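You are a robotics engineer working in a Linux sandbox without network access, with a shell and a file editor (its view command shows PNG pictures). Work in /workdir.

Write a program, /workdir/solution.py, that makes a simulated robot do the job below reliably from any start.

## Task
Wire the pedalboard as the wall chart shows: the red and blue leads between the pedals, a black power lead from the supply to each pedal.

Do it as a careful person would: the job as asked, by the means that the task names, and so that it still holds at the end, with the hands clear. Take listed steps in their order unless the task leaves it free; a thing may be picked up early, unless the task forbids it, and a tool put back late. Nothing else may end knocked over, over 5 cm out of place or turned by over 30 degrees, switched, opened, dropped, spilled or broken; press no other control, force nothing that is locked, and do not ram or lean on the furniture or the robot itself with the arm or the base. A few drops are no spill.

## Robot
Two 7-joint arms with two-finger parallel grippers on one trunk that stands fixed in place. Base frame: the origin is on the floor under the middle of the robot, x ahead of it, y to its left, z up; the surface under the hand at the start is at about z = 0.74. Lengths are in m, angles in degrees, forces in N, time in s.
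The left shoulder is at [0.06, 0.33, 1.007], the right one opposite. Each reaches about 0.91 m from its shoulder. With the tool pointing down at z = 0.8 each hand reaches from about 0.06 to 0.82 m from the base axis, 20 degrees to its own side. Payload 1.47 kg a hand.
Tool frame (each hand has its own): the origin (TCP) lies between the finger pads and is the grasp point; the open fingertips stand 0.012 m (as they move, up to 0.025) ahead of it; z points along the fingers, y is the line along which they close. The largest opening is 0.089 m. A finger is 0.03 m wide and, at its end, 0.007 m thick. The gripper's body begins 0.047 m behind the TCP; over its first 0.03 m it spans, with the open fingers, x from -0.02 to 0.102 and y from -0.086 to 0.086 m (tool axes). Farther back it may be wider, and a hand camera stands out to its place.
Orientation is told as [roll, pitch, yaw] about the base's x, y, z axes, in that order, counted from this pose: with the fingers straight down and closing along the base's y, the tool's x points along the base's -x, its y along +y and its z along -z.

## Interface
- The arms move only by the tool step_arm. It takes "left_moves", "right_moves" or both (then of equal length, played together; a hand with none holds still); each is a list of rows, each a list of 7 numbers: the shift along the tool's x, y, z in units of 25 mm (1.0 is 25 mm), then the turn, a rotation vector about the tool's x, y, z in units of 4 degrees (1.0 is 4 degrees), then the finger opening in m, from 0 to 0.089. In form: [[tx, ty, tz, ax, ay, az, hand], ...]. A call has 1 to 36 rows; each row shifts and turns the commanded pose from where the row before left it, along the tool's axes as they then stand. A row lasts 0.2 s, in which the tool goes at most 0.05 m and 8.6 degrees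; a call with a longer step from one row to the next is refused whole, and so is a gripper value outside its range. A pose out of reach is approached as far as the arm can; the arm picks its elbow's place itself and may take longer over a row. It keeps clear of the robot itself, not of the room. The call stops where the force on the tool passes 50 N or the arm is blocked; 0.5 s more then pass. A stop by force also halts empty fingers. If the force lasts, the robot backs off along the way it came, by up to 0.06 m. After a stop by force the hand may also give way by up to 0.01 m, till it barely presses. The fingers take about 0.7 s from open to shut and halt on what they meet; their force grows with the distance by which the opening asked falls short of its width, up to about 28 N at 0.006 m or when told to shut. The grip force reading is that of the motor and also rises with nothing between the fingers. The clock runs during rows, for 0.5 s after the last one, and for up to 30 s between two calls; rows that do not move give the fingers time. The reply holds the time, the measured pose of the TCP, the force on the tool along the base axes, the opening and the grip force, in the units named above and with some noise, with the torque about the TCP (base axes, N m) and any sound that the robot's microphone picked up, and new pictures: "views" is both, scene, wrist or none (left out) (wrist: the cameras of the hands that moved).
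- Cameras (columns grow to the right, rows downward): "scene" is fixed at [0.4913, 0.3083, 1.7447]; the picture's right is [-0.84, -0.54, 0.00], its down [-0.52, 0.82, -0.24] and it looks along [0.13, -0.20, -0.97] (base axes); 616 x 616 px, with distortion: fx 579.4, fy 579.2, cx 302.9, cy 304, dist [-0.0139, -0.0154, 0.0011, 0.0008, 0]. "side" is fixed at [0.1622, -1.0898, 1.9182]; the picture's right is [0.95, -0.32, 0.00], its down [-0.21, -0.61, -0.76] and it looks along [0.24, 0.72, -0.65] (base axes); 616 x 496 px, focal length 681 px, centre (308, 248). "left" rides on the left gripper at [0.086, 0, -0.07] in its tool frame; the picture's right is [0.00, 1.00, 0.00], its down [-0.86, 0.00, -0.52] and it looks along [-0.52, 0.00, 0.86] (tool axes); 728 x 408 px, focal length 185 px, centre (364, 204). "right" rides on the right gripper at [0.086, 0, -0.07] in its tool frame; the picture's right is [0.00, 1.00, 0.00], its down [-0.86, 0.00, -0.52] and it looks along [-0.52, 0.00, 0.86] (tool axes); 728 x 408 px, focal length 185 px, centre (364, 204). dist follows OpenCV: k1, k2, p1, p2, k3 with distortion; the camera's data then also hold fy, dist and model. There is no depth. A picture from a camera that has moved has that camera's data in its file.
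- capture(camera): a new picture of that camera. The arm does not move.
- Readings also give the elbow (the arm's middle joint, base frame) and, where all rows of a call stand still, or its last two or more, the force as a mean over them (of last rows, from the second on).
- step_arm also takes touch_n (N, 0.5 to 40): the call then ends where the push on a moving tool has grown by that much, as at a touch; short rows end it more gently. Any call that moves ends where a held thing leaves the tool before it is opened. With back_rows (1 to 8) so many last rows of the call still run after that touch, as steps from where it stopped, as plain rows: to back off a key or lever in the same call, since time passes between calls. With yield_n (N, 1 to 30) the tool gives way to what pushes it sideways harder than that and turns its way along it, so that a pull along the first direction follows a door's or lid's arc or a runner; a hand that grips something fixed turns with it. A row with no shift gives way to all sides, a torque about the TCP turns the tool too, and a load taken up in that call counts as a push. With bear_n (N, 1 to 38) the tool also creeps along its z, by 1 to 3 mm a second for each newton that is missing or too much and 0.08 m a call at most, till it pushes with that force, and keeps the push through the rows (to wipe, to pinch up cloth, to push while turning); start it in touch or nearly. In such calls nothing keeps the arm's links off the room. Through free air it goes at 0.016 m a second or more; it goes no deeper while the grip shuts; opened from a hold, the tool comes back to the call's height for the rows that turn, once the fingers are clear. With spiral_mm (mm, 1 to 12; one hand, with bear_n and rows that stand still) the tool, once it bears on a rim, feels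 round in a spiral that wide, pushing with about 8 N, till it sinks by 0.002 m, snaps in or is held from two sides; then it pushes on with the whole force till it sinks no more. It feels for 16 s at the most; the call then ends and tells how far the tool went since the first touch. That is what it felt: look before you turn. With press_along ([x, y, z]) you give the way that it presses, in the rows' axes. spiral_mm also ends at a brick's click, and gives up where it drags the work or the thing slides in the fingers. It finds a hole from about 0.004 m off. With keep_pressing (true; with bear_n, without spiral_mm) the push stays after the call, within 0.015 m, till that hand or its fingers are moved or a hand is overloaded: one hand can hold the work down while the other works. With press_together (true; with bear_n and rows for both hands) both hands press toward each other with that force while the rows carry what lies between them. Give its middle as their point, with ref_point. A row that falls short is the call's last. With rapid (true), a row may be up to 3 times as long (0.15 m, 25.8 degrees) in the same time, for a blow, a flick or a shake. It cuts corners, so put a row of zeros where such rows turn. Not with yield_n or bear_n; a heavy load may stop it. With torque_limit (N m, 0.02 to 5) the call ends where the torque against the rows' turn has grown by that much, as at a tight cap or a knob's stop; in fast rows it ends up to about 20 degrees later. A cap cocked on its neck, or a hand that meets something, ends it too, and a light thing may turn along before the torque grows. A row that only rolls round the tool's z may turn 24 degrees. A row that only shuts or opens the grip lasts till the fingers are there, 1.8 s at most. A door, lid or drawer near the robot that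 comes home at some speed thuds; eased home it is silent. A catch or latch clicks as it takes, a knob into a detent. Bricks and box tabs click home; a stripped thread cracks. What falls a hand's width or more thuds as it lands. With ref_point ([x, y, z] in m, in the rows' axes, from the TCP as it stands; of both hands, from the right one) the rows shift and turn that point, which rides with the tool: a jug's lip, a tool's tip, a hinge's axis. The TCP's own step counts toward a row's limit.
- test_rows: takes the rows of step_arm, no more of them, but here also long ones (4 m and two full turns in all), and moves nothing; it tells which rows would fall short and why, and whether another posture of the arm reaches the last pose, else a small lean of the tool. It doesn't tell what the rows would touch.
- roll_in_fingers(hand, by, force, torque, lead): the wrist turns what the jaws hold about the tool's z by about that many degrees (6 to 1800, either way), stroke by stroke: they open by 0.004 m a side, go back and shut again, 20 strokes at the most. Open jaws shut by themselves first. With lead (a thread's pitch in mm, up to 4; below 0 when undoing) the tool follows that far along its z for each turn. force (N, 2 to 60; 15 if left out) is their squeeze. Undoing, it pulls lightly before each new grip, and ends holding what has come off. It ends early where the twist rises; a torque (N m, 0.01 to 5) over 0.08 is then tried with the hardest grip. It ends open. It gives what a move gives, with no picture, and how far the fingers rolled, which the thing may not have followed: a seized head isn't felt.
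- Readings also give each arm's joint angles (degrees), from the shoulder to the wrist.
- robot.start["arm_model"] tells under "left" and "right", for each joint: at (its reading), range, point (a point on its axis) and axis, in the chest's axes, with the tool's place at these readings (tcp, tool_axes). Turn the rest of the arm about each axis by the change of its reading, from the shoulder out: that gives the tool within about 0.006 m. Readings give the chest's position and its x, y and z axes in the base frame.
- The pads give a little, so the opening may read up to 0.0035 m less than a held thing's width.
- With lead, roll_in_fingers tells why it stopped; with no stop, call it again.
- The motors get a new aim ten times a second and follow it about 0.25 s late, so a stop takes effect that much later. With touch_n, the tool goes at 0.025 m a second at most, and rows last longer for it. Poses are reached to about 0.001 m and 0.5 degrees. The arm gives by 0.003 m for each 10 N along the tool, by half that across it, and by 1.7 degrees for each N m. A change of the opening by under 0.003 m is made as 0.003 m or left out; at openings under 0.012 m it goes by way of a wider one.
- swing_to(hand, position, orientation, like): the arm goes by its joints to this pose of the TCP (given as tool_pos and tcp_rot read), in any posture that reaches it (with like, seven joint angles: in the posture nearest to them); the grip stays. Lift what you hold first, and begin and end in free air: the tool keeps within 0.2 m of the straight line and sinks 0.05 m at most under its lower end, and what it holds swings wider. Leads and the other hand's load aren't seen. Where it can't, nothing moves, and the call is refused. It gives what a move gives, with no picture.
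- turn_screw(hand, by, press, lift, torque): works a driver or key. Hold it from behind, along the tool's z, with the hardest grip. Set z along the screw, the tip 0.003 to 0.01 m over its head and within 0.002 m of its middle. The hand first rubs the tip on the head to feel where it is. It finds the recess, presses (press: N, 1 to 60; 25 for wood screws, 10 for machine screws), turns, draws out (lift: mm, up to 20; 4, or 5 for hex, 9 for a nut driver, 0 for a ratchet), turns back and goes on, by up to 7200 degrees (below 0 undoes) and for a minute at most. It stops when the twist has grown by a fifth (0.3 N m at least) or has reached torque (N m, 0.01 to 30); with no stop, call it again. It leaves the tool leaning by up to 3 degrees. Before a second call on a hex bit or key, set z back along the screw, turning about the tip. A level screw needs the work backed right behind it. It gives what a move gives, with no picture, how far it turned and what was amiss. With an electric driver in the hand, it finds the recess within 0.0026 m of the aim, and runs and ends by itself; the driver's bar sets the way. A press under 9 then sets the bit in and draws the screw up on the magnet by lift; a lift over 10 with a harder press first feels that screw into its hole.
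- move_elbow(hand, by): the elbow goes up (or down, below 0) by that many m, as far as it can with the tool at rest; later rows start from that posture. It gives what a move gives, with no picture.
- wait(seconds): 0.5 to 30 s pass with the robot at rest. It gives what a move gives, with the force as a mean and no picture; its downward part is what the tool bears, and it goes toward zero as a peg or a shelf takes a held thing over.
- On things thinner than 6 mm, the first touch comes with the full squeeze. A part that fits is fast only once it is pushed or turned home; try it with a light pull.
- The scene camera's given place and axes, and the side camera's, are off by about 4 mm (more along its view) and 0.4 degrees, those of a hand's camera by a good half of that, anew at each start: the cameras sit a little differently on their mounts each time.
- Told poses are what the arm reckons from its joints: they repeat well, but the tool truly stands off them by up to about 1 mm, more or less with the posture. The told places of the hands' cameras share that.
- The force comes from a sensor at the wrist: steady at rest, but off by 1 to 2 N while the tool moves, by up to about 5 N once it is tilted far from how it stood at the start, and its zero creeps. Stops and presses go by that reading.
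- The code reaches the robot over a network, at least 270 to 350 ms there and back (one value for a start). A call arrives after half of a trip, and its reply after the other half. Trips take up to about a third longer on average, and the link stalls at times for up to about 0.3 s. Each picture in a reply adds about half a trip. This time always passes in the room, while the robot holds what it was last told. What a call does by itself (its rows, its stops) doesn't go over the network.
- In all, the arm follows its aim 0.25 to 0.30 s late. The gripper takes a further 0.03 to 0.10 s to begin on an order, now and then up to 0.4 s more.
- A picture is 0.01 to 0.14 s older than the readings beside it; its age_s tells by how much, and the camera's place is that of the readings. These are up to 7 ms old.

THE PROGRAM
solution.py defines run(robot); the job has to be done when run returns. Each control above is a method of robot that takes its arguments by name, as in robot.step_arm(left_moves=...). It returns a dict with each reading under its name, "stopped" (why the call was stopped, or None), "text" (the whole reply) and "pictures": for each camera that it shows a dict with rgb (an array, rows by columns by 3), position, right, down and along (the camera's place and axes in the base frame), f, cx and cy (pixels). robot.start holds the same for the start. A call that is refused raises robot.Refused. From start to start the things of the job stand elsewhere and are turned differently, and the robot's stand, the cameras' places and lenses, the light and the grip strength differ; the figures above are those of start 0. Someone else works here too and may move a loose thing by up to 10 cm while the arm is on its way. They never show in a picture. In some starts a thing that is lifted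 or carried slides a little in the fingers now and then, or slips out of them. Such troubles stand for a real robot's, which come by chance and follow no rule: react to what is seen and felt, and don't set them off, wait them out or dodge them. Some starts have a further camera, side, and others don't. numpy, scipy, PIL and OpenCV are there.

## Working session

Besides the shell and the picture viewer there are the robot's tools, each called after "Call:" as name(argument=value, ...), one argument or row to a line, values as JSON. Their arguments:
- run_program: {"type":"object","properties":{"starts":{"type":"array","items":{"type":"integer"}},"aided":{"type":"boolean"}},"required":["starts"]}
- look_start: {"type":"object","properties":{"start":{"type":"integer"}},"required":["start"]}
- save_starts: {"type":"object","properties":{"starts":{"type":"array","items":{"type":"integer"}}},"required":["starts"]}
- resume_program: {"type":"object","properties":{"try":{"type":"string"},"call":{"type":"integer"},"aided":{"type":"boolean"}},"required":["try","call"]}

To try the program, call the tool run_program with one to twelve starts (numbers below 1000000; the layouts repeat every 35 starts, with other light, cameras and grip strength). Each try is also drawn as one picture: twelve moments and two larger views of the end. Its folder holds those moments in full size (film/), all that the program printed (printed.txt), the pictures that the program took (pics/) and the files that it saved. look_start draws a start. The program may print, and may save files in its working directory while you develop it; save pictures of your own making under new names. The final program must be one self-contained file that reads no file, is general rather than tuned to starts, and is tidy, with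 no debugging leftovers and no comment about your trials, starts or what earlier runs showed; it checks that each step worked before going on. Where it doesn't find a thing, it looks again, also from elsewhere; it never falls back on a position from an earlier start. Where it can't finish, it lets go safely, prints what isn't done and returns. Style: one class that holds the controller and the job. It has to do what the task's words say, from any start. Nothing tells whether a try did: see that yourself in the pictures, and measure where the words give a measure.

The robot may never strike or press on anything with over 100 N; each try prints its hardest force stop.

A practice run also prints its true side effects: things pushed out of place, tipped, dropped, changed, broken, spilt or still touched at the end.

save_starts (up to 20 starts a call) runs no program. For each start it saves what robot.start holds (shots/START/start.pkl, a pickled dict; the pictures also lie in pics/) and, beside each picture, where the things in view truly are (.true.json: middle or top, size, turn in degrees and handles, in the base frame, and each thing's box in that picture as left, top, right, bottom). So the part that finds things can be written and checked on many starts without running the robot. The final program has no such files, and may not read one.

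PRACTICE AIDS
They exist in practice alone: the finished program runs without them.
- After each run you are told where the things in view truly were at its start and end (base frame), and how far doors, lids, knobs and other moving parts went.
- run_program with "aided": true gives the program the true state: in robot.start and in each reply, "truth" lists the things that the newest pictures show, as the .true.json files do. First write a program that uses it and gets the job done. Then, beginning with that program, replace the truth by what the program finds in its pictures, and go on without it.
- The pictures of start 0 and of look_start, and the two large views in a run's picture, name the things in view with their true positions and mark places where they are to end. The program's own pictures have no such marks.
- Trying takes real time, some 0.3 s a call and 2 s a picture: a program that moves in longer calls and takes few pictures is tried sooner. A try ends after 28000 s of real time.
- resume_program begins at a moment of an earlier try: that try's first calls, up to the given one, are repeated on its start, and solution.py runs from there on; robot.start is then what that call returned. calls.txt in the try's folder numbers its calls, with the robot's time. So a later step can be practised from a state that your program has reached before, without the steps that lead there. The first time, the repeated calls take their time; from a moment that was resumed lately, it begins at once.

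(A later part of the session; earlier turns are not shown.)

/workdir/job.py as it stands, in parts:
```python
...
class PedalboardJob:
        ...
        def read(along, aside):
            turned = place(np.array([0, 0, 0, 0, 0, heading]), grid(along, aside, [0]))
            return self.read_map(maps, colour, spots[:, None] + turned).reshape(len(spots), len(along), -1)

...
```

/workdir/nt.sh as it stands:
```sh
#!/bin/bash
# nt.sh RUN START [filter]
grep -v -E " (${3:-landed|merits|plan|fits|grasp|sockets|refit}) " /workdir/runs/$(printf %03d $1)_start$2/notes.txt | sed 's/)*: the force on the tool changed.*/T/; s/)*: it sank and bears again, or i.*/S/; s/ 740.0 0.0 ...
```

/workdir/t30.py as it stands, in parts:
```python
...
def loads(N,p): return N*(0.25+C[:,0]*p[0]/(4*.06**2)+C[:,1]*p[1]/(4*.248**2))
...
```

```bash
cd /workdir && ./nt.sh 24 187 "zzz" | head -220
```

```text
5 t=17 calibrated [732.3 139.9 4.8] [(449, 0.58, 1.0, 4.0), (461, 0.59, 1.0, 4.0)] [-2.8 2.1 0.9 0.0 -0.0 -0.0] [3.1 -2.1 -0.6 -0.0 -0.0 -0.0]
9 t=31 sockets [735.7 139.3 4.7] [(93, 0.36, 3.0, -1.0), (87, 0.34, 3.0, -1.0)]
9 t=31 socket tuner OUT
9 t=31 plan [569.2 176.5 747.0 0.0 0.0 270.0] left [ 0. 0. 180.] True
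12 t=40 fits [569.2 176.5 747.0 0.0 0.0 270.0] [569.2 178.0 747.0 0.0 0.0 264.0] 0.95778555
14 t=46 landed [569.9 184.0 766.5 0.0 0.0 84.0] [0.0 0.2 0.6 -0.2 -0.1 0.0]
15 t=47 grasp [569.2 178.0 747.0 0.0 0.0 264.0] 0.0139
17 t=55 refit [733.3 139.7 4.7] [-2.5 0.3 0.0] [(43, 0.57, -2.0, 0.0), (40, 0.53, -2.0, 0.0)]
19 t=60 at [11.4 -0.1 0.1] [ 2.4 0. -0.7] T
21 t=63 at [17.9 -0. 0.4] [ 1.6 1. -0.2] T
23 t=69 holding [710.2 -17.1 825.9 -10.0 13.7 -175.3] [1.1 -0.1 3.6 0.0 0.2 0.1]
24 t=70 holding [1.6 0.4 3.3 -0.1 0.5 0.0] [-8.5 -5.4 20.2] None
24 t=70 at [17.8 0.3 0.3] [ 1.9 0.7 -1.5] 
26 t=72 at [29.6 0.6 -0.2] [-13.5 -0.6 3.9] snap 
26 t=72 holding [-12.7 -7.9 28. ]
34 t=88 sockets [734.3 140.1 5.1] 3/0.82 [(115, 0.48, 1.0, 0.0), (110, 0.46, 1.0, 0.0)]
34 t=88 socket compressor IN
34 t=88 plan [476.3 196.0 747.0 0.0 0.0 222.0] left [ 0. 0. 180.] True
37 t=97 fits [476.3 196.0 747.0 0.0 0.0 222.0] [477.8 199.0 748.8 0.0 7.5 222.0] 0.87727535
39 t=103 landed [480.3 201.3 768.9 0.0 -7.5 42.0] [-0.5 -0.1 0.7 0.1 -0.2 0.0]
40 t=104 grasp [477.8 199.0 748.8 0.0 7.5 222.0] 0.0136
42 t=111 refit [733.3 140.2 4.7] [-0.5 0.9 -0.4] [(57, 0.69, -1.0, 0.0), (58, 0.7, -1.0, 0.0)]
44 t=115 at [ 3.5 -0.2 -0.4] [-0.1 0.1 -0.8] T
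45 t=120 at [17. -0.3 0. ] [-1.6 -0.2 -1.8] S
47 t=122 at [17.5 -0.1 -0.6] [ 1.2 -0.5 -0.9] T
49 t=128 holding [710.1 -16.6 825.9 -10.0 13.7 -175.3] [-0.0 -0.4 3.5 0.0 -0.0 0.1]
50 t=129 holding [0.5 -0.0 3.2 -0.2 0.2 0.2] [-9.6 -5.3 20. ] None
50 t=129 at [17. -0.2 -0.6] [ 2.1 -0.1 -1.8] 
52 t=131 at [25.5 -0. -1.8] [-23. 0.2 6.7] 
52 t=131 holding [-10. -6.7 26.1]
53 t=132 at [26.3 -0. -1.8] [-1. 0.3 1.9] ): the force on the tool passed 
55 t=134 at [31. 0.1 -2.1] [-19.5 0.1 8.6] 
55 t=134 holding [0.9 0. 2.8]
56 t=135 at [31. 0.1 -2.1] [0.1 0.7 2.1] 
58 t=137 at [35.3 0.2 -2.3] [-20.1 0.2 11.9] snap 
58 t=137 holding [ 0. -0.5 2.4]
66 t=154 sockets [738.8 139.6 4.2] -1/0.73 5/0.69 [(96, 0.38, 5.0, -1.0), (77, 0.31, 7.0, -0.0)]
66 t=154 socket compressor OUT
66 t=154 plan [593.3 22.0 747.0 0.0 0.0 102.0] left [ 0. 0. 180.] True
69 t=163 fits [593.3 22.0 747.0 0.0 0.0 102.0] [594.8 19.0 747.0 0.0 0.0 102.0] 0.90245974
71 t=168 landed [596.0 13.1 766.5 0.0 0.0 282.0] [0.4 -0.1 1.7 0.1 -0.2 0.0]
72 t=170 grasp [594.8 19.0 747.0 0.0 0.0 102.0] 0.0139
74 t=175 refit [737.3 139.7 3.9] [-1.3 0.8 -0.4] [(72, 0.75, -1.0, 0.0), (72, 0.75, -1.0, 0.0)]
76 t=180 at [ 7.1 -0. -0. ] [-0.4 0.5 -0.4] T
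78 t=183 at [12.6 0.2 -0.1] [ 2.4 0. -3.8] T
80 t=189 holding [713.1 -29.8 826.0 -10.0 13.1 -176.1] [0.5 -0.5 3.4 0.0 0.2 0.0]
81 t=190 holding [1.6 0.1 3.2 -0.1 0.6 0.0] [-7.9 -4.8 20.6] None
81 t=190 at [10. 0.5 -0.2] [-0.8 0.2 -1.3] 
83 t=193 at [23.2 0.5 -2.8] [-26.8 0.9 7. ] 
83 t=193 holding [-10.1 -6. 25.7]
84 t=194 at [23.7 0.8 -2.8] [ 4.6 -0.2 -1.4] 
86 t=196 at [23.8 0.4 -3.1] [-26.9 0.7 9.2] 
86 t=196 holding [-9.1 -5.2 26.3]
87 t=197 at [23.8 0.6 -3.1] [ 5.3 -0.2 -2.9] 
89 t=199 at [25.1 0.7 -3.2] [-24.1 1.3 7.5] 
89 t=199 holding [-10. -5.8 27.7]
91 t=202 at [22.6 1.1 -3.1] [-3.7 0.1 1.3] T
94 t=208 SETBACK the plug did not snap into compressor OUT
98 t=217 sockets [740.2 139.6 4.1] 5/0.53 3/0.68 14/0.80 [(89, 0.34, 3.0, -0.0), (89, 0.34, 3.0, -0.0)]
98 t=217 socket compressor OUT
100 t=223 refit [738.3 139.7 3.7] [-1.8 0.9 -0.4] [(66, 0.72, -2.0, 0.0), (66, 0.72, -2.0, 0.0)]
102 t=229 landed [642.5 160.4 799.9 0.0 3.0 183.7] [-0.7 -0.3 0.6 0.2 -0.1 0.1]
103 t=230 grasp [649.5 160.9 780.7 -0.0 -3.0 3.7] 0.0139
106 t=237 holding [713.7 -29.7 826.0 -10.0 13.2 -176.3] [0.3 0.1 3.4 0.0 -0.3 0.2]
107 t=238 holding [1.0 0.6 3.1 -0.2 -0.1 0.2] [-9.6 -5.2 21. ] None
107 t=238 at [17.7 0.5 0.3] [ 1. -0.2 -2.3] 
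109 t=241 at [20.9 0.4 -1. ] [ 8.8 -0.1 -0.1] snap ): the force on the tool passed 
109 t=241 holding [-0.6 -1.4 3.5]
117 t=257 sockets [739.9 140.2 4.0] 4/0.79 4/0.62 10/0.92 [(104, 0.44, 2.0, 1.0), (94, 0.4, 2.0, 1.0)]
117 t=257 socket overdrive IN
117 t=257 plan [474.4 89.5 747.0 0.0 0.0 216.0] left [ 0. 0. 180.] True
120 t=266 fits [474.4 89.5 747.0 0.0 0.0 216.0] [477.4 92.5 748.8 0.0 7.5 222.0] 0.9391301
122 t=271 landed [479.9 94.8 768.9 0.0 -7.5 42.0] [0.4 -0.3 -1.1 -0.3 0.1 0.1]
123 t=273 grasp [477.4 92.5 748.8 0.0 7.5 222.0] 0.0136
125 t=279 refit [738.7 140.0 3.7] [-1.3 0.4 -0.3] [(56, 0.61, -1.0, -0.0), (55, 0.6, -1.0, -0.0)]
127 t=284 at [10.9 0.3 -0.1] [-1.6 -0.5 0.4] T
129 t=287 at [20. -0.2 0.1] [ 0.3 -0.2 -0.7] T
131 t=292 holding [718.7 -81.1 826.3 -10.0 9.9 -176.3] [0.1 -0.0 2.5 -0.2 -0.2 -0.2]
132 t=294 holding [0.8 0.4 2.1 -0.3 -0.0 -0.2] [-8.3 -4.7 20.8] None
132 t=294 at [19.5 -0.2 0.1] [ 1.4 -0.1 -1.3] 
134 t=296 at [30.7 -0.1 0.1] [-14.4 0.8 3.4] snap 
134 t=296 holding [-11.4 -6.2 27. ]
142 t=310 sockets [740.0 140.0 4.1] 3/0.73 4/0.65 10/0.86 3/0.72 [(108, 0.42, 1.0, -0.0), (112, 0.43, 1.0, 0.0)]
142 t=310 socket supply 3
142 t=310 merits (559 -180) 2.73 (508 -147) 2.68 (523 -72) 2.50 (420 -434) 1.60 (420 355) 1.07 (523 434) 0.97 (304 -299) 0.96 (625 331) 0.86 (361 143)
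142 t=310 plan [560.0 -180.5 746.0 0.0 0.0 270.0] right [ 0. 0. 180.] True
145 t=318 fits [560.0 -180.5 746.0 0.0 0.0 270.0] [560.0 -179.5 746.0 0.0 0.0 276.0] 0.6768162
147 t=323 landed [559.4 -173.5 766.5 0.0 0.0 -264.0] [0.5 -0.1 1.4 0.0 -0.1 0.1]
148 t=325 grasp [560.0 -179.5 746.0 0.0 0.0 276.0] 0.0121
152 t=328 watch [524.0 -74.0 746.0 0.0 0.0 270.0] 0.8408398 0.6947161 0.1398
152 t=328 watch [510.5 -152.0 746.0 0.0 0.0 282.0] 0.82125235 0.79294944 0.0746
152 t=328 watch [524.0 433.0 746.0 0.0 0.0 78.0] 0.6002779 0.61958194 0.6435
152 t=328 watch [620.0 290.5 746.0 0.0 0.0 84.0] 0.5877216 -0.11744622 0.5039
152 t=328 watch [422.0 350.5 746.0 0.0 0.0 96.0] 0.45473132 0.40062776 0.5764
152 t=328 watch [507.5 -123.5 746.0 0.0 0.0 90.0] 0.38131195 0.44483262 0.0998
152 t=328 watch [527.0 -45.5 746.0 0.0 0.0 78.0] 0.36990908 0.3821601 0.1670
152 t=328 watch [608.0 155.5 746.0 0.0 0.0 270.0] 0.3222103 -0.24859527 0.3685
152 t=328 watch [308.0 14.5 746.0 0.0 0.0 222.0] 0.24162532 0.25042388 0.3357
152 t=328 watch [617.0 484.0 746.0 0.0 0.0 6.0] 0.2370467 0.22138245 0.6961
152 t=328 follower [620.0 290.5 746.0 0.0 0.0 84.0] -0.0695
153 t=332 refit [738.8 139.3 3.7] [-2.6 -0.1 -0.4] [(44, 0.68, -1.0, -1.0), (44, 0.68, -1.0, -1.0)]
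155 t=336 at [-2.7 0.9 -0. ] [-0.4 -0.6 0.7] T
156 t=347 at [4. 0.5 1.7] [-1. -0.4 -0.4] S
158 t=349 at [10.9 0.4 1.5] [-10.2 -4.3 3.3] snap 
158 t=349 holding [-10.2 -4.3 3.3]
165 t=363 sockets [744.0 139.6 4.2] 4/0.66 5/0.77 14/0.88 4/0.82 3/0.74 [(115, 0.45, 5.0, 0.0), (112, 0.44, 5.0, 0.0)]
165 t=363 socket compressor OUT
167 t=369 refit [740.9 139.9 4.2] [-3.2 0.2 0.1] [(66, 0.69, -3.0, 0.0), (66, 0.69, -3.0, 0.0)]
169 t=375 landed [645.2 159.8 799.9 0.0 3.0 184.2] [-0.3 -0.2 -0.3 -0.1 0.2 -0.0]
170 t=376 grasp [652.2 160.3 780.7 -0.0 -3.0 4.2] 0.0139
173 t=383 holding [717.4 -29.8 825.9 -10.0 14.0 -175.8] [0.4 -0.5 3.4 0.0 -0.1 0.1]
174 t=384 holding [1.4 0.1 3.3 -0.2 0.1 0.1] [-9. -4.6 20.7] None
174 t=384 at [18. 0.3 -0. ] [ 1.5 0.7 -1.9] 
176 t=387 at [27.7 0.4 -1.7] [-1.2 1. 0.5] ): the force on the tool passed 
176 t=387 holding [-1.1 -0.4 3.1]
177 t=388 at [27.6 0.4 -1.7] [-1.1 0.6 2. ] 
179 t=390 at [30.3 0.6 -3.1] [-24.5 0.5 11.6] 
179 t=390 holding [-3. -2.1 6.7]
180 t=391 at [30.3 0.6 -3. ] [ 0.6 -0.1 0.6] 
182 t=393 at [33.9 0.1 -3.8] [-20.6 1.9 5.5] 
182 t=393 holding [-1.1 -0.9 2.8]
190 t=410 sockets [746.2 140.6 4.3] 4/0.79 5/0.60 4/0.87 5/0.76 4/0.75 [(100, 0.43, 5.0, 1.0), (97, 0.41, 5.0, 1.0)]
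190 t=410 socket compressor OUT
192 t=416 refit [744.6 139.7 4.0] [-1.4 -0.2 -0.3] [(60, 0.64, -2.0, -1.0), (60, 0.64, -2.0, -1.0)]
194 t=422 landed [649.0 159.9 799.9 0.0 3.0 184.0] [-0.4 -0.1 0.9 0.2 0.0 0.2]
195 t=423 grasp [656.0 160.4 780.7 -0.0 -3.0 4.0] 0.0136
198 t=429 holding [720.3 -29.9 825.8 -10.0 14.5 -176.0] [-0.2 -0.3 3.8 0.0 -0.3 -0.1]
199 t=431 holding [1.2 0.4 3.6 -0.2 0.1 -0.1] [-8.1 -5.4 20. ] None
199 t=431 at [17.9 0.5 0.2] [ 1.2 0.2 -2.3] 
201 t=433 at [24. 0.5 -2.3] [-25.2 1.7 4.7] 
201 t=433 holding [-10.3 -6.3 26.5]
202 t=434 at [19.3 0.6 -1.8] [ 9.1 -0.5 1.4] 
204 t=436 at [16.9 0.5 -5.4] [-24.7 2. 9.6] 
204 t=436 holding [ 0.1 -1.1 2.4]
205 t=437 at [10.3 0.7 -4.6] [ 5. -0.3 2.5] 
207 t=439 at [17.8 0.7 -9.1] [-22. 1.8 5.7] 
207 t=439 holding [ 1.4 -0.9 3.6]
214 t=453 SETBACK the board was not found
218 t=464 sockets [759.4 139.0 3.0] 6/0.68 5/0.81 30/-0.23 5/0.89 5/0.67 [(55, 0.22, 3.0, -1.0), (80, 0.33, 15.0, -1.0)]
218 t=464 socket compressor OUT
218 t=464 plan [630.4 214.0 747.0 0.0 0.0 54.0] left [ 0. 0. 180.] True
221 t=472 fits [630.4 214.0 747.0 0.0 0.0 54.0] [627.4 214.0 748.8 0.0 7.5 54.0] 0.54136086
222 t=474 SETBACK the blue plug lies too close to the board
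226 t=483 sockets [757.0 139.9 3.4] 4/0.82 4/0.70 29/-0.21 4/0.76 3/0.81 [(117, 0.49, -2.0, 1.0), (120, 0.5, -2.0, 1.0)]
226 t=483 socket compressor OUT
226 t=483 pull [631.0 215.5 747.0 0.0 0.0 54.0] [604.9 167.7 747.0 0.0 0.0 75.0] left 14
229 t=494 pulling [0.6 0.4 0.4 0.1 0.0 0.1]
230 t=495 pulling 0.0040
232 t=499 pulled [79.2 70.4 11.2 -0.1 0.0 0.2] 0.0040
237 t=511 sockets [757.0 139.6 3.4] 6/0.72 4/0.64 32/-0.39 4/0.74 3/0.70 [(107, 0.41, 0.0, -0.0), (104, 0.4, 0.0, -0.0)]
237 t=511 socket compressor OUT
237 t=511 plan [589.0 200.5 747.0 0.0 0.0 72.0] left [ 0. 0. 180.] True
240 t=520 fits [589.0 200.5 747.0 0.0 0.0 72.0] [589.0 200.5 748.8 0.0 7.5 66.0] 0.7650992
242 t=525 landed [587.6 197.4 768.9 0.0 -7.5 246.0] [0.3 0.1 1.2 -0.1 0.3 0.0]
243 t=527 grasp [589.0 200.5 748.8 0.0 7.5 66.0] 0.0139
245 t=531 refit [756.0 139.4 3.1] [-0.9 0.5 -0.3] [(62, 0.65, -1.0, -0.0), (62, 0.65, -1.0, -0.0)]
247 t=535 at [-0.4 -1. -0.2] [-0.5 0.3 -0.5] T
248 t=553 at [2.2 5.8 1.1] [-8.4 0.2 -2.5] 
250 t=555 at [3.1 5.8 2.2] [-0.6 -0.1 -0.4] T
254 t=566 SETBACK the plug binds in the mouth of compressor OUT
258 t=577 sockets [757.5 139.8 3.4] 3/0.54 4/0.67 -3/-0.42 4/0.76 4/0.72 [(115, 0.44, 1.0, 0.0), (101, 0.39, 2.0, 0.0)]
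258 t=577 socket compressor OUT
258 t=577 plan [585.0 197.5 747.0 0.0 0.0 66.0] left [ 0. 0. 180.] True
262 t=588 SETBACK the blue plug is no longer there
266 t=597 sockets [757.1 139.9 3.3] 4/0.80 4/0.59 -3/-0.42 3/0.79 3/0.79 [(113, 0.47, -0.0, 0.0), (110, 0.46, -0.0, 0.0)]
266 t=597 socket compressor OUT
266 t=597 plan [587.6 202.0 747.0 0.0 0.0 72.0] left [ 0. 0. 180.] True
270 t=609 SETBACK the blue plug is no longer there
274 t=619 sockets [756.9 139.6 3.3] 4/0.72 4/0.62 -3/-0.42 3/0.83 3/0.68 [(112, 0.43, -0.0, -0.0), (111, 0.43, -0.0, -0.0)]
274 t=619 socket compressor OUT
274 t=619 plan [584.4 200.5 747.0 0.0 0.0 66.0] left [ 0. 0. 180.] True
278 t=630 SETBACK the blue plug is no longer there
281 t=639 sockets [757.3 139.5 3.4] 5/0.54 4/0.64 -3/-0.42 4/0.76 3/0.80 [(110, 0.42, 0.0, -0.0), (108, 0.42, 0.0, -0.0)]
```

View /workdir/runs/024_start187/film.png

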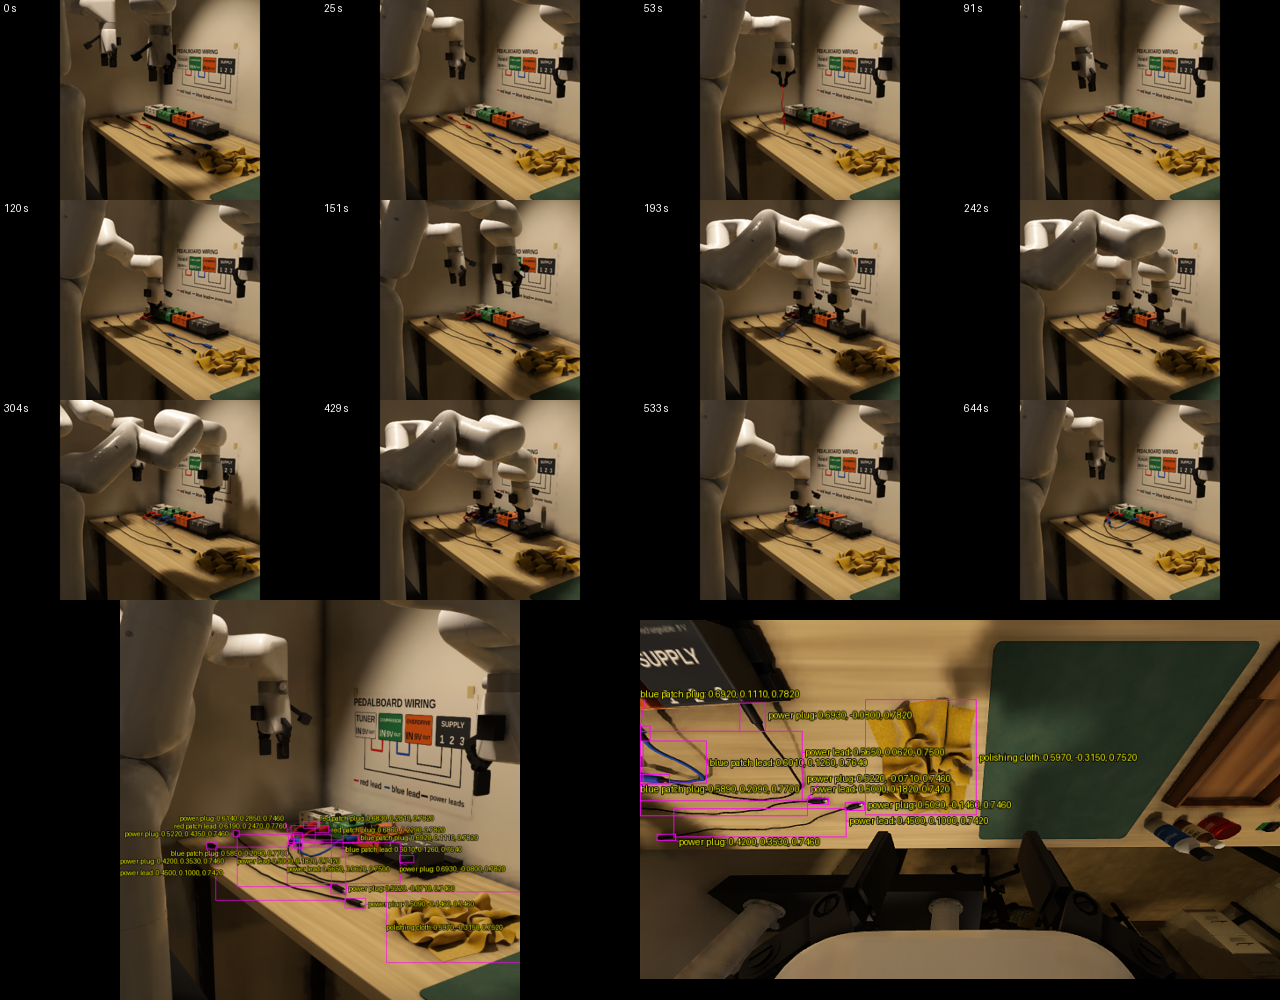

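```bash
cd /workdir && python - <<'E'
import json
L=[json.loads(l) for l in open('runs/024_start187/log.jsonl')]
for n in (50,51,52,53,108,109,176,177,179,201,202,203,204):
    e=L[n]; print(n,e['stopped'],'|L',e['left_wrist_force'],e['left_ft_torque'],e['left_tcp_rot'],'|R',e['right_tool_pos'],e['right_tcp_rot'],e['right_wrist_force'],e['right_ft_torque'])
print(L[53]['text'][:900]); print(L[50]['text'][:700])
E
./nt.sh 24 189 "landed|merits|plan|fits|grasp|refit|watch" | head -120
```

```text
50 None |L [2.1, -0.1, -1.8] [0.04, 0.04, 0.0] [-0.1, 0.2, -175.1] |R [0.7106, -0.0166, 0.8291] [-10.2, 13.9, -175.1] [-9.6, -5.3, 20.0] [-0.15, 0.48, 0.04]
51 None |L [3.0, 0.7, -2.4] [0.04, 0.09, 0.04] [-0.1, 0.3, -175.1] |R [0.7106, -0.0165, 0.8291] [-10.2, 14.0, -175.1] [-14.3, -8.6, 29.5] [-0.25, 0.68, 0.09]
52 None |L [-23.0, 0.2, 6.7] [-0.02, 0.52, -0.05] [0.0, -1.4, -175.2] |R [0.7114, -0.0158, 0.829] [-10.3, 14.3, -175.2] [-10.0, -6.7, 26.1] [-0.15, 0.53, 0.06]
53 stopped in row 1 (right hand): the force on the tool passed its limit at 50 N (the readings are from after the stop); the commanded pose is now the measured one |L [-1.0, 0.3, 1.9] [-0.04, 0.1, -0.04] [0.0, -1.4, -175.3] |R [0.7126, -0.0161, 0.8297] [-10.1, 13.8, -175.1] [-1.6, -0.8, 4.1] [0.01, 0.17, 0.03]
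108 None |L [6.3, -0.7, -3.6] [0.0, -0.05, -0.07] [0.1, 0.7, -176.3] |R [0.7147, -0.0291, 0.829] [-10.2, 13.2, -176.1] [-11.3, -7.0, 25.7] [-0.12, 0.58, 0.06]
109 stopped in row 1 (right hand): the force on the tool passed its limit at 50 N (the readings are from after the stop); the commanded pose is now the measured one |L [8.8, -0.1, -0.1] [0.05, 0.06, -0.03] [0.2, 0.4, -176.2] |R [0.7155, -0.0301, 0.8294] [-10.2, 12.7, -176.1] [-0.6, -1.4, 3.5] [-0.01, 0.1, 0.02]
176 stopped in row 1 (right hand): the force on the tool passed its limit at 50 N (the readings are from after the stop); the commanded pose is now the measured one |L [-1.2, 1.0, 0.5] [-0.02, -0.07, -0.03] [-0.8, -0.3, -175.5] |R [0.7196, -0.0297, 0.8298] [-10.2, 13.8, -175.7] [-1.1, -0.4, 3.1] [-0.02, 0.14, 0.01]
177 None |L [-1.1, 0.6, 2.0] [0.02, -0.1, -0.02] [-0.8, -0.3, -175.5] |R [0.7196, -0.0298, 0.8297] [-10.2, 14.1, -175.7] [0.3, 0.3, 2.4] [-0.03, 0.03, -0.01]
179 None |L [-24.5, 0.5, 11.6] [0.07, 0.38, 0.01] [-1.0, -1.9, -175.5] |R [0.7186, -0.0299, 0.8296] [-10.2, 14.1, -175.7] [-3.0, -2.1, 6.7] [-0.1, 0.26, 0.02]
201 None |L [-25.2, 1.7, 4.7] [0.1, 0.4, 0.01] [-0.1, -1.8, -175.7] |R [0.722, -0.0288, 0.8292] [-10.3, 14.9, -176.2] [-10.3, -6.3, 26.5] [-0.14, 0.52, -0.03]
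202 None |L [9.1, -0.5, 1.4] [0.07, -0.31, -0.08] [-0.2, -2.5, -175.8] |R [0.7238, -0.0281, 0.8299] [-10.4, 14.9, -176.2] [-0.8, -0.8, 2.8] [0.02, 0.1, 0.01]
203 None |L [3.0, -0.3, 3.2] [0.01, -0.32, -0.06] [-0.2, -3.5, -175.9] |R [0.7238, -0.0281, 0.8299] [-10.4, 14.9, -176.2] [-0.6, -0.5, 2.8] [0.01, 0.07, 0.0]
204 None |L [-24.7, 2.0, 9.6] [-0.01, 0.33, 0.1] [-0.3, -5.8, -175.8] |R [0.7231, -0.0285, 0.83] [-10.3, 14.9, -176.2] [0.1, -1.1, 2.4] [0.07, 0.06, 0.03]
time_s: 132.2
left_tool_pos: [0.6422, 0.2261, 0.8007]
left_tcp_rot: [0.0, -1.4, -175.3]
left_wrist_force: [-1.0, 0.3, 1.9]
left_ft_torque: [-0.04, 0.1, -0.04]
left_grip_width: 0.0136
left_grip_force: 28.1
left_joint angles: [57.2, 60.0, -66.4, 91.7, 57.8, 70.1, -17.2]
left_elbow: [0.2441, 0.1341, 1.135]
right_tool_pos: [0.7126, -0.0161, 0.8297]
right_tcp_rot: [-10.1, 13.8, -175.1]
right_wrist_force: [-1.6, -0.8, 4.1]
right_ft_torque: [0.01, 0.17, 0.03]
right_grip_width: 0.0
right_grip_force: 0.0
right_joint angles: [10.5, 49.7, 20.4, 74.8, -14.7, 41.8, 25.4]
right_elbow: [0.308, -0.265, 1.159]
left joints allow a turn about the tool's z of: [220.0, -190.0]
chest position: [0.0, -0.0001, 1.0069]
chest axes: [[1.0, 0.0, 0.0002], [0.0, 1.0, 0.0001], [-0.0002, -0.0001, 1.0]]
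stops so far: 1, the hardest at 50 N
stopped in row 1 (right hand): the force on the tool passed its limit at 50 N (th
time_s: 129.3
left_tool_pos: [0.6324, 0.2251, 0.8017]
left_tcp_rot: [-0.1, 0.2, -175.1]
left_wrist_force: [2.1, -0.1, -1.8]
left_mean force: [1.47, -0.01, -1.53]
left_ft_torque: [0.04, 0.04, 0.0]
left_grip_width: 0.0136
left_grip_force: 27.9
left_joint angles: [60.7, 59.3, -68.0, 96.2, 59.3, 67.7, -18.3]
left_elbow: [0.2299, 0.125, 1.1398]
right_tool_pos: [0.7106, -0.0166, 0.8291]
right_tcp_rot: [-10.2, 13.9, -175.1]
right_wrist_force: [-9.6, -5.3, 20.0]
right_mean force: [-6.66, -3.85, 13.25]
right_still pressing with: 28
right_ft_torque: [-0.15, 0.48, 0.04]
right_grip_width: 0.0
right_grip_force: 22.9
right_joint angles: [10.3, 49.4, 20.6, 75.6, -14.9, 41.3, 25.5]
right_elbow: [0.3071, -0.
5 t=19 calibrated [718.5 96.1 4.9] [(437, 0.6, 3.0, 2.0), (444, 0.61, 3.0, 2.0)] [-0.2 -0.2 0.9 -0.0 -0.0 0.0] [3.1 -1.5 -1.8 -0.0 -0.0 -0.0]
9 t=33 sockets [722.2 96.8 4.6] [(110, 0.43, 4.0, 1.0), (108, 0.42, 4.0, 1.0)]
9 t=33 socket tuner OUT
19 t=59 sockets [720.6 96.9 5.0] 3/-0.26 [(124, 0.52, -2.0, 0.0), (121, 0.51, -1.0, 0.0)]
19 t=59 socket tuner OUT
19 t=59 pull [608.1 172.0 747.0 0.0 0.0 276.0] [599.5 226.2 747.0 0.0 0.0 -75.0] left 16
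22 t=70 pulling [0.5 -0.5 0.8 0.4 -0.1 0.0]
23 t=71 pulling 0.0043
26 t=83 pulled [-0.5 1.0 9.6 0.1 -0.1 0.0] 0.0043
31 t=95 sockets [721.3 96.8 4.9] -3/-0.42 [(106, 0.4, 1.0, -0.0), (108, 0.41, 1.0, -0.0)]
31 t=95 socket tuner OUT
41 t=121 at [ 0.4 0.6 -0.2] [-0.5 -0.2 0.8] T
42 t=125 at [9. 0.3 1.4] [-0.7 0.7 -0.4] S
44 t=128 at [11.8 0.5 0.4] [ 3.9 0.5 -1.7] T
46 t=134 holding [699.1 -60.3 826.4 -10.0 7.6 -175.1] [0.8 -0.8 2.1 0.1 -0.3 -0.1]
47 t=135 holding [1.0 -0.6 1.8 -0.0 0.2 -0.1] [-8.4 -4.1 20.9] None
47 t=135 at [11.8 0.5 0.3] [ 2. 0.3 -1.2] 
49 t=138 at [30.7 0.9 -1.2] [-9.9 -0.4 1.1] snap 
49 t=138 holding [-11.5 -5.6 26.8]
57 t=155 sockets [723.0 96.6 4.6] 5/0.74 [(109, 0.42, 4.0, 0.0), (112, 0.43, 4.0, 0.0)]
57 t=155 socket compressor IN
67 t=183 at [12.5 0.4 0.1] [ 3.2 0.4 -1. ] T
69 t=186 at [17.4 0.2 0.2] [ 2. 0.2 -0.4] T
71 t=192 holding [698.9 -59.7 826.4 -10.0 7.7 -175.3] [0.5 -0.7 2.2 0.2 -0.1 0.2]
72 t=194 holding [0.9 -0.5 1.8 0.1 0.2 0.2] [-8.9 -4.6 21.3] None
72 t=194 at [16.9 0.2 0.1] [ 2.8 0.2 -1.4] 
74 t=196 at [29.8 -0.1 -0.5] [-10.8 0.6 2.3] snap 
74 t=196 holding [-11.9 -6.2 27. ]
82 t=213 sockets [722.2 96.9 4.6] 4/0.97 3/0.81 [(116, 0.49, 3.0, 0.0), (115, 0.49, 3.0, 0.0)]
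82 t=213 socket compressor OUT
92 t=240 at [ 8.1 0.4 -0.4] [-0.9 0.6 -1.3] T
94 t=243 at [16.1 0.4 -0.5] [ 1.9 1.7 -3.5] T
96 t=249 holding [700.5 -72.9 826.4 -10.0 6.8 -175.3] [0.1 -0.2 2.0 -0.2 0.3 0.0]
97 t=250 holding [0.3 0.0 1.6 -0.3 0.4 0.1] [-10.5 -4.6 21.9] None
97 t=250 at [15.5 0.5 -0.6] [ 2.2 0.7 -1.5] 
99 t=252 at [26.4 0.5 -2.4] [-16.1 1.7 3.2] 
99 t=252 holding [-12.5 -5.5 26.7]
100 t=254 at [26.5 0.5 -2.4] [ 3.7 0.4 -1.9] 
102 t=256 at [29.7 0.6 -1.8] [-20.1 2.5 7.1] snap 
102 t=256 holding [-11.8 -5.2 26.2]
110 t=275 sockets [722.5 96.6 4.8] 4/0.94 4/0.87 4/0.96 [(117, 0.45, 3.0, -0.0), (116, 0.45, 3.0, -0.0)]
110 t=275 socket overdrive IN
120 t=304 at [10.6 0.3 -1.4] [-0.4 0.8 -0.3] T
122 t=306 at [13.3 0.5 0. ] [ 2.7 1.2 -1.2] T
124 t=312 holding [706.1 -124.3 826.6 -10.0 4.2 -175.3] [-0.7 -0.7 1.1 0.1 -0.2 0.1]
125 t=314 holding [-0.2 -0.5 0.7 0.1 -0.3 0.1] [-13.2 -5.1 23.1] None
125 t=314 at [12.6 0.1 0. ] [ 2.8 0.8 -1.3] 
127 t=316 at [30.4 0.1 -0.2] [-13.6 3.1 2.7] snap 
127 t=316 holding [-15.5 -5.8 27.5]
135 t=333 sockets [722.6 97.0 4.8] 4/0.77 4/0.91 4/0.96 4/0.96 [(99, 0.38, 3.0, 0.0), (106, 0.41, 3.0, 0.0)]
135 t=333 socket supply 3
145 t=354 follower [434.6 362.5 746.0 0.0 0.0 96.0] 0.0827
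147 t=357 follower [449.6 269.5 746.0 0.0 0.0 102.0] -0.0072
150 t=365 at [-0.8 1.3 -0.2] [-2.4 1.9 -0.7] T
151 t=376 at [6.7 1.9 1.4] [-1.7 -1.6 -1.1] S
153 t=378 at [13.8 1.6 1.3] [-8.5 -2.1 2.1] snap 
153 t=378 holding [-8.5 -2.1 2.1]
160 t=392 sockets [725.1 97.2 5.7] 4/0.97 4/0.79 4/0.94 3/0.99 4/0.72 [(103, 0.43, 4.0, 2.0), (100, 0.42, 4.0, 2.0)]
160 t=392 socket tuner 9V
170 t=419 at [ 0. -0.1 0.3] [ 1.2 0.6 -0.5] T
171 t=428 at [ 1.9 -0.3 0.6] [-1.9 0.3 0.3] S
173 t=430 at [ 9.2 0.3 -0.4] [-14. -0.7 3.8] snap 
173 t=430 holding [-0.9 -0.4 0.1]
180 t=443 sockets [727.0 96.9 5.0] 4/0.98 5/0.88 4/0.97 4/0.98 2/0.74 4/0.42 [(102, 0.4, 4.0, -0.0), (87, 0.34, 4.0, -0.0)]
180 t=443 socket supply 2
190 t=462 follower [457.0 286.0 746.0 0.0 0.0 90.0] -0.0250
193 t=470 at [-0.4 1. -0.8] [-0.8 -0.5 0. ] T
194 t=487 at [9.1 0.9 0.8] [-4.4 -2.1 -3.6] S
196 t=490 at [14.4 0.8 0.4] [-13.3 -3.9 6.4] snap 
196 t=490 holding [-13.3 -3.9 6.4]
202 t=503 sockets [730.2 97.1 6.0] 4/0.81 4/0.92 4/0.95 5/0.96 3/0.73 4/0.60 3/0.72 [(96, 0.38, 5.0, 1.0), (93, 0.37, 5.0, 1.0)]
202 t=503 socket compressor 9V
212 t=527 at [ 1.3 0.5 -0.1] [ 1.2 0. -1.5] T
213 t=540 at [3.2 0.9 0.8] [-1.6 0.2 0.3] S
215 t=542 at [7.6 0.4 0.5] [-19. 1.8 5.4] snap 
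215 t=542 holding [-0.6 -0.5 0.3]
222 t=556 sockets [730.0 97.1 5.9] 5/0.96 4/0.83 4/0.94 4/0.97 3/0.78 5/0.40 4/0.84 3/0.72 [(95, 0.4, 3.0, 0.0), (108, 0.45, 3.0, 0.0)]
222 t=556 socket supply 1
232 t=577 follower [401.5 283.0 746.0 0.0 0.0 90.0] -0.0236
235 t=585 at [ 0.2 0.5 -0.2] [-1.4 0.7 0.2] T
236 t=597 at [6.9 0.6 1.4] [-2.3 -1.8 -2.3] S
238 t=599 at [11.7 0.7 1.2] [-14.1 -4.7 6.3] snap 
238 t=599 holding [-14.1 -4.7 6.3]
245 t=612 sockets [731.3 96.9 6.4] 4/0.97 4/0.87 4/0.91 5/0.86 3/0.69 5/0.41 3/0.70 3/0.68 5/0.83 [(106, 0.41, 3.0, 1.0), (106, 0.41, 3.0, 1.0)]
245 t=612 socket overdrive 9V
255 t=636 at [-0.1 -0. -0.3] [-1.5 1.2 0. ] T
256 t=646 at [2.9 0. 0.3] [-1.6 1.1 0.1] S
258 t=648 at [ 7.8 -0.1 0.1] [-17.7 3.5 4.8] snap 
258 t=648 holding [-0.3 -0.3 0.1]
265 t=661 sockets [731.6 97.1 6.3] 4/0.74 4/0.89 4/0.94 4/0.96 2/0.77 3/0.54 5/0.66 4/0.72 5/0.79 4/0.88 [(87, 0.33, 3.0, -0.0), (92, 0.35, 3.0, -0.0)
```

```bash
cd /workdir && cat > jab.py <<'E'
import json,glob,sys,re,numpy as np
from scipy.spatial.transform import Rotation as R
T=np.diag([-1.,1,-1])
def jabs(d):
    L=[json.loads(l) for l in open(d+'/log.jsonl')]
    notes=open(d+'/notes.txt').read().splitlines()
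    sock={};cur=None
    for l in notes:
        m=re.match(r'(\d+) t=\d+ socket (.*)',l)
        if m: sock[int(m[1])]=m[2]
    for i,e in enumerate(L):
        if i in sock: cur=sock[i]
        a=e['args']
        for h in('left','right'):
            r=a.get(h+'_moves')
            if r and len(r)==1 and r[0][6]==0 and abs(r[0][0])>0.35 and abs(r[0][2])<0.5 and 'touch_n' not in a and 'bear_n' not in a and abs(r[0][1])<.2:
                p=L[i-1]
                A=R.from_euler('xyz',p[h+'_tcp_rot'],degrees=True).as_matrix()
                cmd=A@T@(np.array(r[0][:3])*25)
                dp=1e3*(np.array(e[h+'_tool_pos'])-p[h+'_tool_pos'])
                yield dict(run=d[5:],sock=cur,h=h,n=i,cmd=cmd,dp=dp,f0=np.array(p[h+'_wrist_force']),f=np.array(e[h+'_wrist_force']),t=np.array(e[h+'_ft_torque']),t0=np.array(p[h+'_ft_torque']),drot=(np.array(e[h+'_tcp_rot'])-p[h+'_tcp_rot']+180)%360-180,snap='snap' in (e.get('heard') or ''),pos=np.array(e[h+'_tool_pos']),q=e[h+'_joint angles'])
if __name__=='__main__':
    np.set_printoptions(precision=1,suppress=True)
    for d in sorted(glob.glob('runs/%s*'%sys.argv[1])):
        for j in jabs(d):
            if re.search(sys.argv[2],j['sock']):
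                print(j['run'][9:],j['n'],j['sock'][:4]+j['sock'][-3:],'x%.2f'%j['pos'][0],'cmd%.0f'%j['cmd'][0],'def',j['dp']-j['cmd'],'F0',j['f0'][[0,2]],'F',j['f'],'dp%.1f'%j['drot'][1],'SNAP' if j['snap'] else '')
E
python jab.py 023 "IN|OUT"
```

```text
178 22 tuneOUT x0.67 cmd21 def [-6.6 -1.  -0.4] F0 [ 3.  -1.4] F [-14.5   0.8   4.4] dp-0.8 SNAP
178 41 comp IN x0.68 cmd21 def [-6.5 -0.6 -0.3] F0 [ 2.7 -0.6] F [-16.7   3.    5.4] dp-0.7 SNAP
178 62 compOUT x0.68 cmd23 def [-5.9 -1.1 -1.8] F0 [ 3.  -1.2] F [-12.9   1.    1. ] dp-1.3 SNAP
178 81 over IN x0.69 cmd22 def [-6.6 -1.  -0.8] F0 [ 2.6 -2.5] F [-17.    2.5   3.1] dp-1.4 SNAP
179 22 tuneOUT x0.60 cmd23 def [-8.6  0.4 -0.5] F0 [ 2.9 -1.7] F [-19.5  -2.4   6.4] dp-1.1 SNAP
179 42 comp IN x0.59 cmd24 def [-8.8  0.4 -0.6] F0 [ 3.7 -1.9] F [-19.9  -2.    6.3] dp-1.0 SNAP
179 62 compOUT x0.59 cmd21 def [-6.7  0.2  0.1] F0 [ 2.6 -3.5] F [-17.2   1.3   5. ] dp-0.7 SNAP
179 83 over IN x0.59 cmd23 def [-8.8  0.5 -0.1] F0 [ 2.6 -0.3] F [-22.7   3.6   8.6] dp-1.2 SNAP
180 22 tuneOUT x0.64 cmd22 def [-8.1  0.1 -1.9] F0 [ 2.3 -0.5] F [-14.1  -1.7   1.9] dp-1.6 
180 25 tuneOUT x0.64 cmd15 def [-12.2   0.2  -0.1] F0 [ 9.4 -2.2] F [-22.6  -3.3   8.6] dp-1.3 SNAP
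180 26 tuneOUT x0.64 cmd-9 def [ 9.2 -0.1  0. ] F0 [-22.6   8.6] F [ 0.4 -0.4  0.6] dp0.1 
180 45 comp IN x0.64 cmd24 def [-9.5  0.1 -0.9] F0 [ 5.5 -4.1] F [-19.1   0.6   4.2] dp-1.3 SNAP
180 66 compOUT x0.64 cmd25 def [-9.7  0.1 -0.6] F0 [ 2.9 -2.1] F [-23.9   0.5   5.8] dp-1.4 SNAP
180 67 compOUT x0.64 cmd-10 def [ 9.5 -0.2  0.1] F0 [-23.9   5.8] F [ 4.8 -1.7 -3.1] dp0.4 
180 86 over IN x0.64 cmd31 def [-9.7  0.2 -3.3] F0 [ 7.2 -2.7] F [-17.7   2.1   2.4] dp-1.9 SNAP
181 22 tuneOUT x0.67 cmd24 def [-7.4  0.6 -1.6] F0 [ 2.6 -0.9] F [-16.4   0.    3.3] dp-1.5 SNAP
181 42 comp IN x0.66 cmd24 def [-9.2  0.5 -1. ] F0 [ 4.7 -3.1] F [-20.    1.5   4.1] dp-1.1 SNAP
181 62 compOUT x0.66 cmd24 def [-8.4  0.5 -0.9] F0 [ 2.1 -1.1] F [-20.9   3.1   6.3] dp-1.3 SNAP
181 82 over IN x0.66 cmd25 def [-7.5  0.1 -0.8] F0 [ 2.  -2.5] F [-14.8   0.9  -5.3] dp-1.2 SNAP
184 22 tuneOUT x0.64 cmd27 def [-7.2 -0.3 -1.4] F0 [-0.7 -1.4] F [-17.4   2.6   4.2] dp-1.3 
184 25 tuneOUT x0.65 cmd15 def [-10.6  -0.4   0.2] F0 [10.  -5.2] F [-21.3   2.8   6.6] dp-1.0 SNAP
184 45 comp IN x0.64 cmd26 def [-10.3  -0.1  -1.6] F0 [0.1 0.4] F [-24.7   2.2   6.7] dp-1.8 
184 46 comp IN x0.64 cmd-11 def [10.9  0.6  1.5] F0 [-24.7   6.7] F [0.9 2.2 0.1] dp-0.2 
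184 48 comp IN x0.64 cmd15 def [-8.8 -0.4 -0.4] F0 [ 4.9 -1.3] F [-19.2   2.8   7.1] dp-1.4 
184 51 comp IN x0.65 cmd15 def [-8.1 -0.3 -0.1] F0 [ 9.7 -3. ] F [-10.5   2.5   3.3] dp-0.8 SNAP
184 71 compOUT x0.65 cmd21 def [-9.1 -0.5 -1.4] F0 [ 3.1 -0.9] F [-17.9   2.9   5.6] dp-1.6 
184 74 compOUT x0.65 cmd15 def [-10.7  -0.5   0.1] F0 [ 9.8 -2.7] F [-19.5   2.6   7.1] dp-1.1 SNAP
184 93 over IN x0.65 cmd21 def [-6.3 -0.3 -0.5] F0 [ 3.3 -2.3] F [-15.9   5.    5.1] dp-0.7 SNAP
186 23 tuneOUT x0.64 cmd22 def [-8.5  1.1 -0. ] F0 [ 3.  -1.3] F [-19.6   0.7   6.7] dp-1.2 SNAP
186 59 comp IN x0.63 cmd25 def [-9.8  1.6 -1.1] F0 [ 8.1 -4.8] F [-19.7   2.4   3.6] dp-1.1 SNAP
186 79 compOUT x0.63 cmd21 def [-7.3  0.9  0.4] F0 [ 3.2 -3.1] F [-19.3   3.2   6.3] dp-0.9 SNAP
186 114 over IN x0.62 cmd23 def [-8.4  0.7 -0.7] F0 [ 2.5 -2.1] F [-21.4   3.8   6.2] dp-1.3 SNAP
187 22 tuneOUT x0.64 cmd21 def [-6.5 -0.3 -0.1] F0 [ 3.4 -2.7] F [-15.2  -0.2   4. ] dp-0.7 SNAP
187 42 comp IN x0.65 cmd21 def [-6.3 -0.6  0.4] F0 [ 2.9 -3.2] F [-16.7  -1.8   3.8] dp-0.9 SNAP
187 62 compOUT x0.65 cmd21 def [-7.4 -0.9 -1.3] F0 [ 2.8 -1.5] F [-15.    0.3   2.2] dp-1.5 
187 65 compOUT x0.65 cmd15 def [-12.2  -1.5   0.1] F0 [11.1 -4. ] F [-23.8   0.6   8.4] dp-1.6 SNAP
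187 66 compOUT x0.65 cmd-9 def [ 9.4  0.9 -0.3] F0 [-23.8   8.4] F [ 3.7 -1.3 -1.9] dp0.1 
187 85 over IN x0.66 cmd21 def [-6.6 -0.9 -0.5] F0 [ 4.4 -4.3] F [-13.7   1.7   0.7] dp-0.9 SNAP
189 22 tuneOUT x0.63 cmd28 def [-5.7  0.6 -2.1] F0 [0.8 0. ] F [-11.2   2.6   0. ] dp-1.7 
189 25 tuneOUT x0.63 cmd15 def [-8.7 -0.5  0.1] F0 [ 7.7 -2.6] F [-14.8   2.    3.5] dp-1.5 
189 28 tuneOUT x0.64 cmd15 def [-8.8 -0.4  0. ] F0 [ 8.  -2.6] F [-15.2   2.    4.6] dp-1.3 
189 44 tuneOUT x0.65 cmd24 def [-6.3 -0.2 -1.1] F0 [ 6.2 -3.5] F [-9.9  2.9  1.9] dp-0.8 SNAP
189 65 comp IN x0.65 cmd21 def [-9.8  0.3 -1. ] F0 [ 6.3 -2.6] F [-18.2   2.1   6.8] dp-1.4 
189 68 comp IN x0.66 cmd15 def [-9.1  0.2 -0.2] F0 [ 8.1 -2.7] F [-20.4   2.1  11. ] dp-1.1 
189 71 comp IN x0.66 cmd15 def [-9.6  0.2 -0.2] F0 [ 8. -3.] F [-18.5   1.9   5.8] dp-1.2 
189 87 comp IN x0.67 cmd21 def [-8.3  0.3 -1. ] F0 [ 8.2 -5.5] F [-14.2   2.    2. ] dp-1.3 SNAP
189 107 compOUT x0.67 cmd22 def [-7.4 -0.3  0.1] F0 [ 3.2 -2.6] F [-18.3   2.6   4.5] dp-0.9 SNAP
189 128 over IN x0.67 cmd21 def [-6.1 -0.6 -0.3] F0 [ 4.2 -3.4] F [-10.8   2.1   0. ] dp-0.8 SNAP
```

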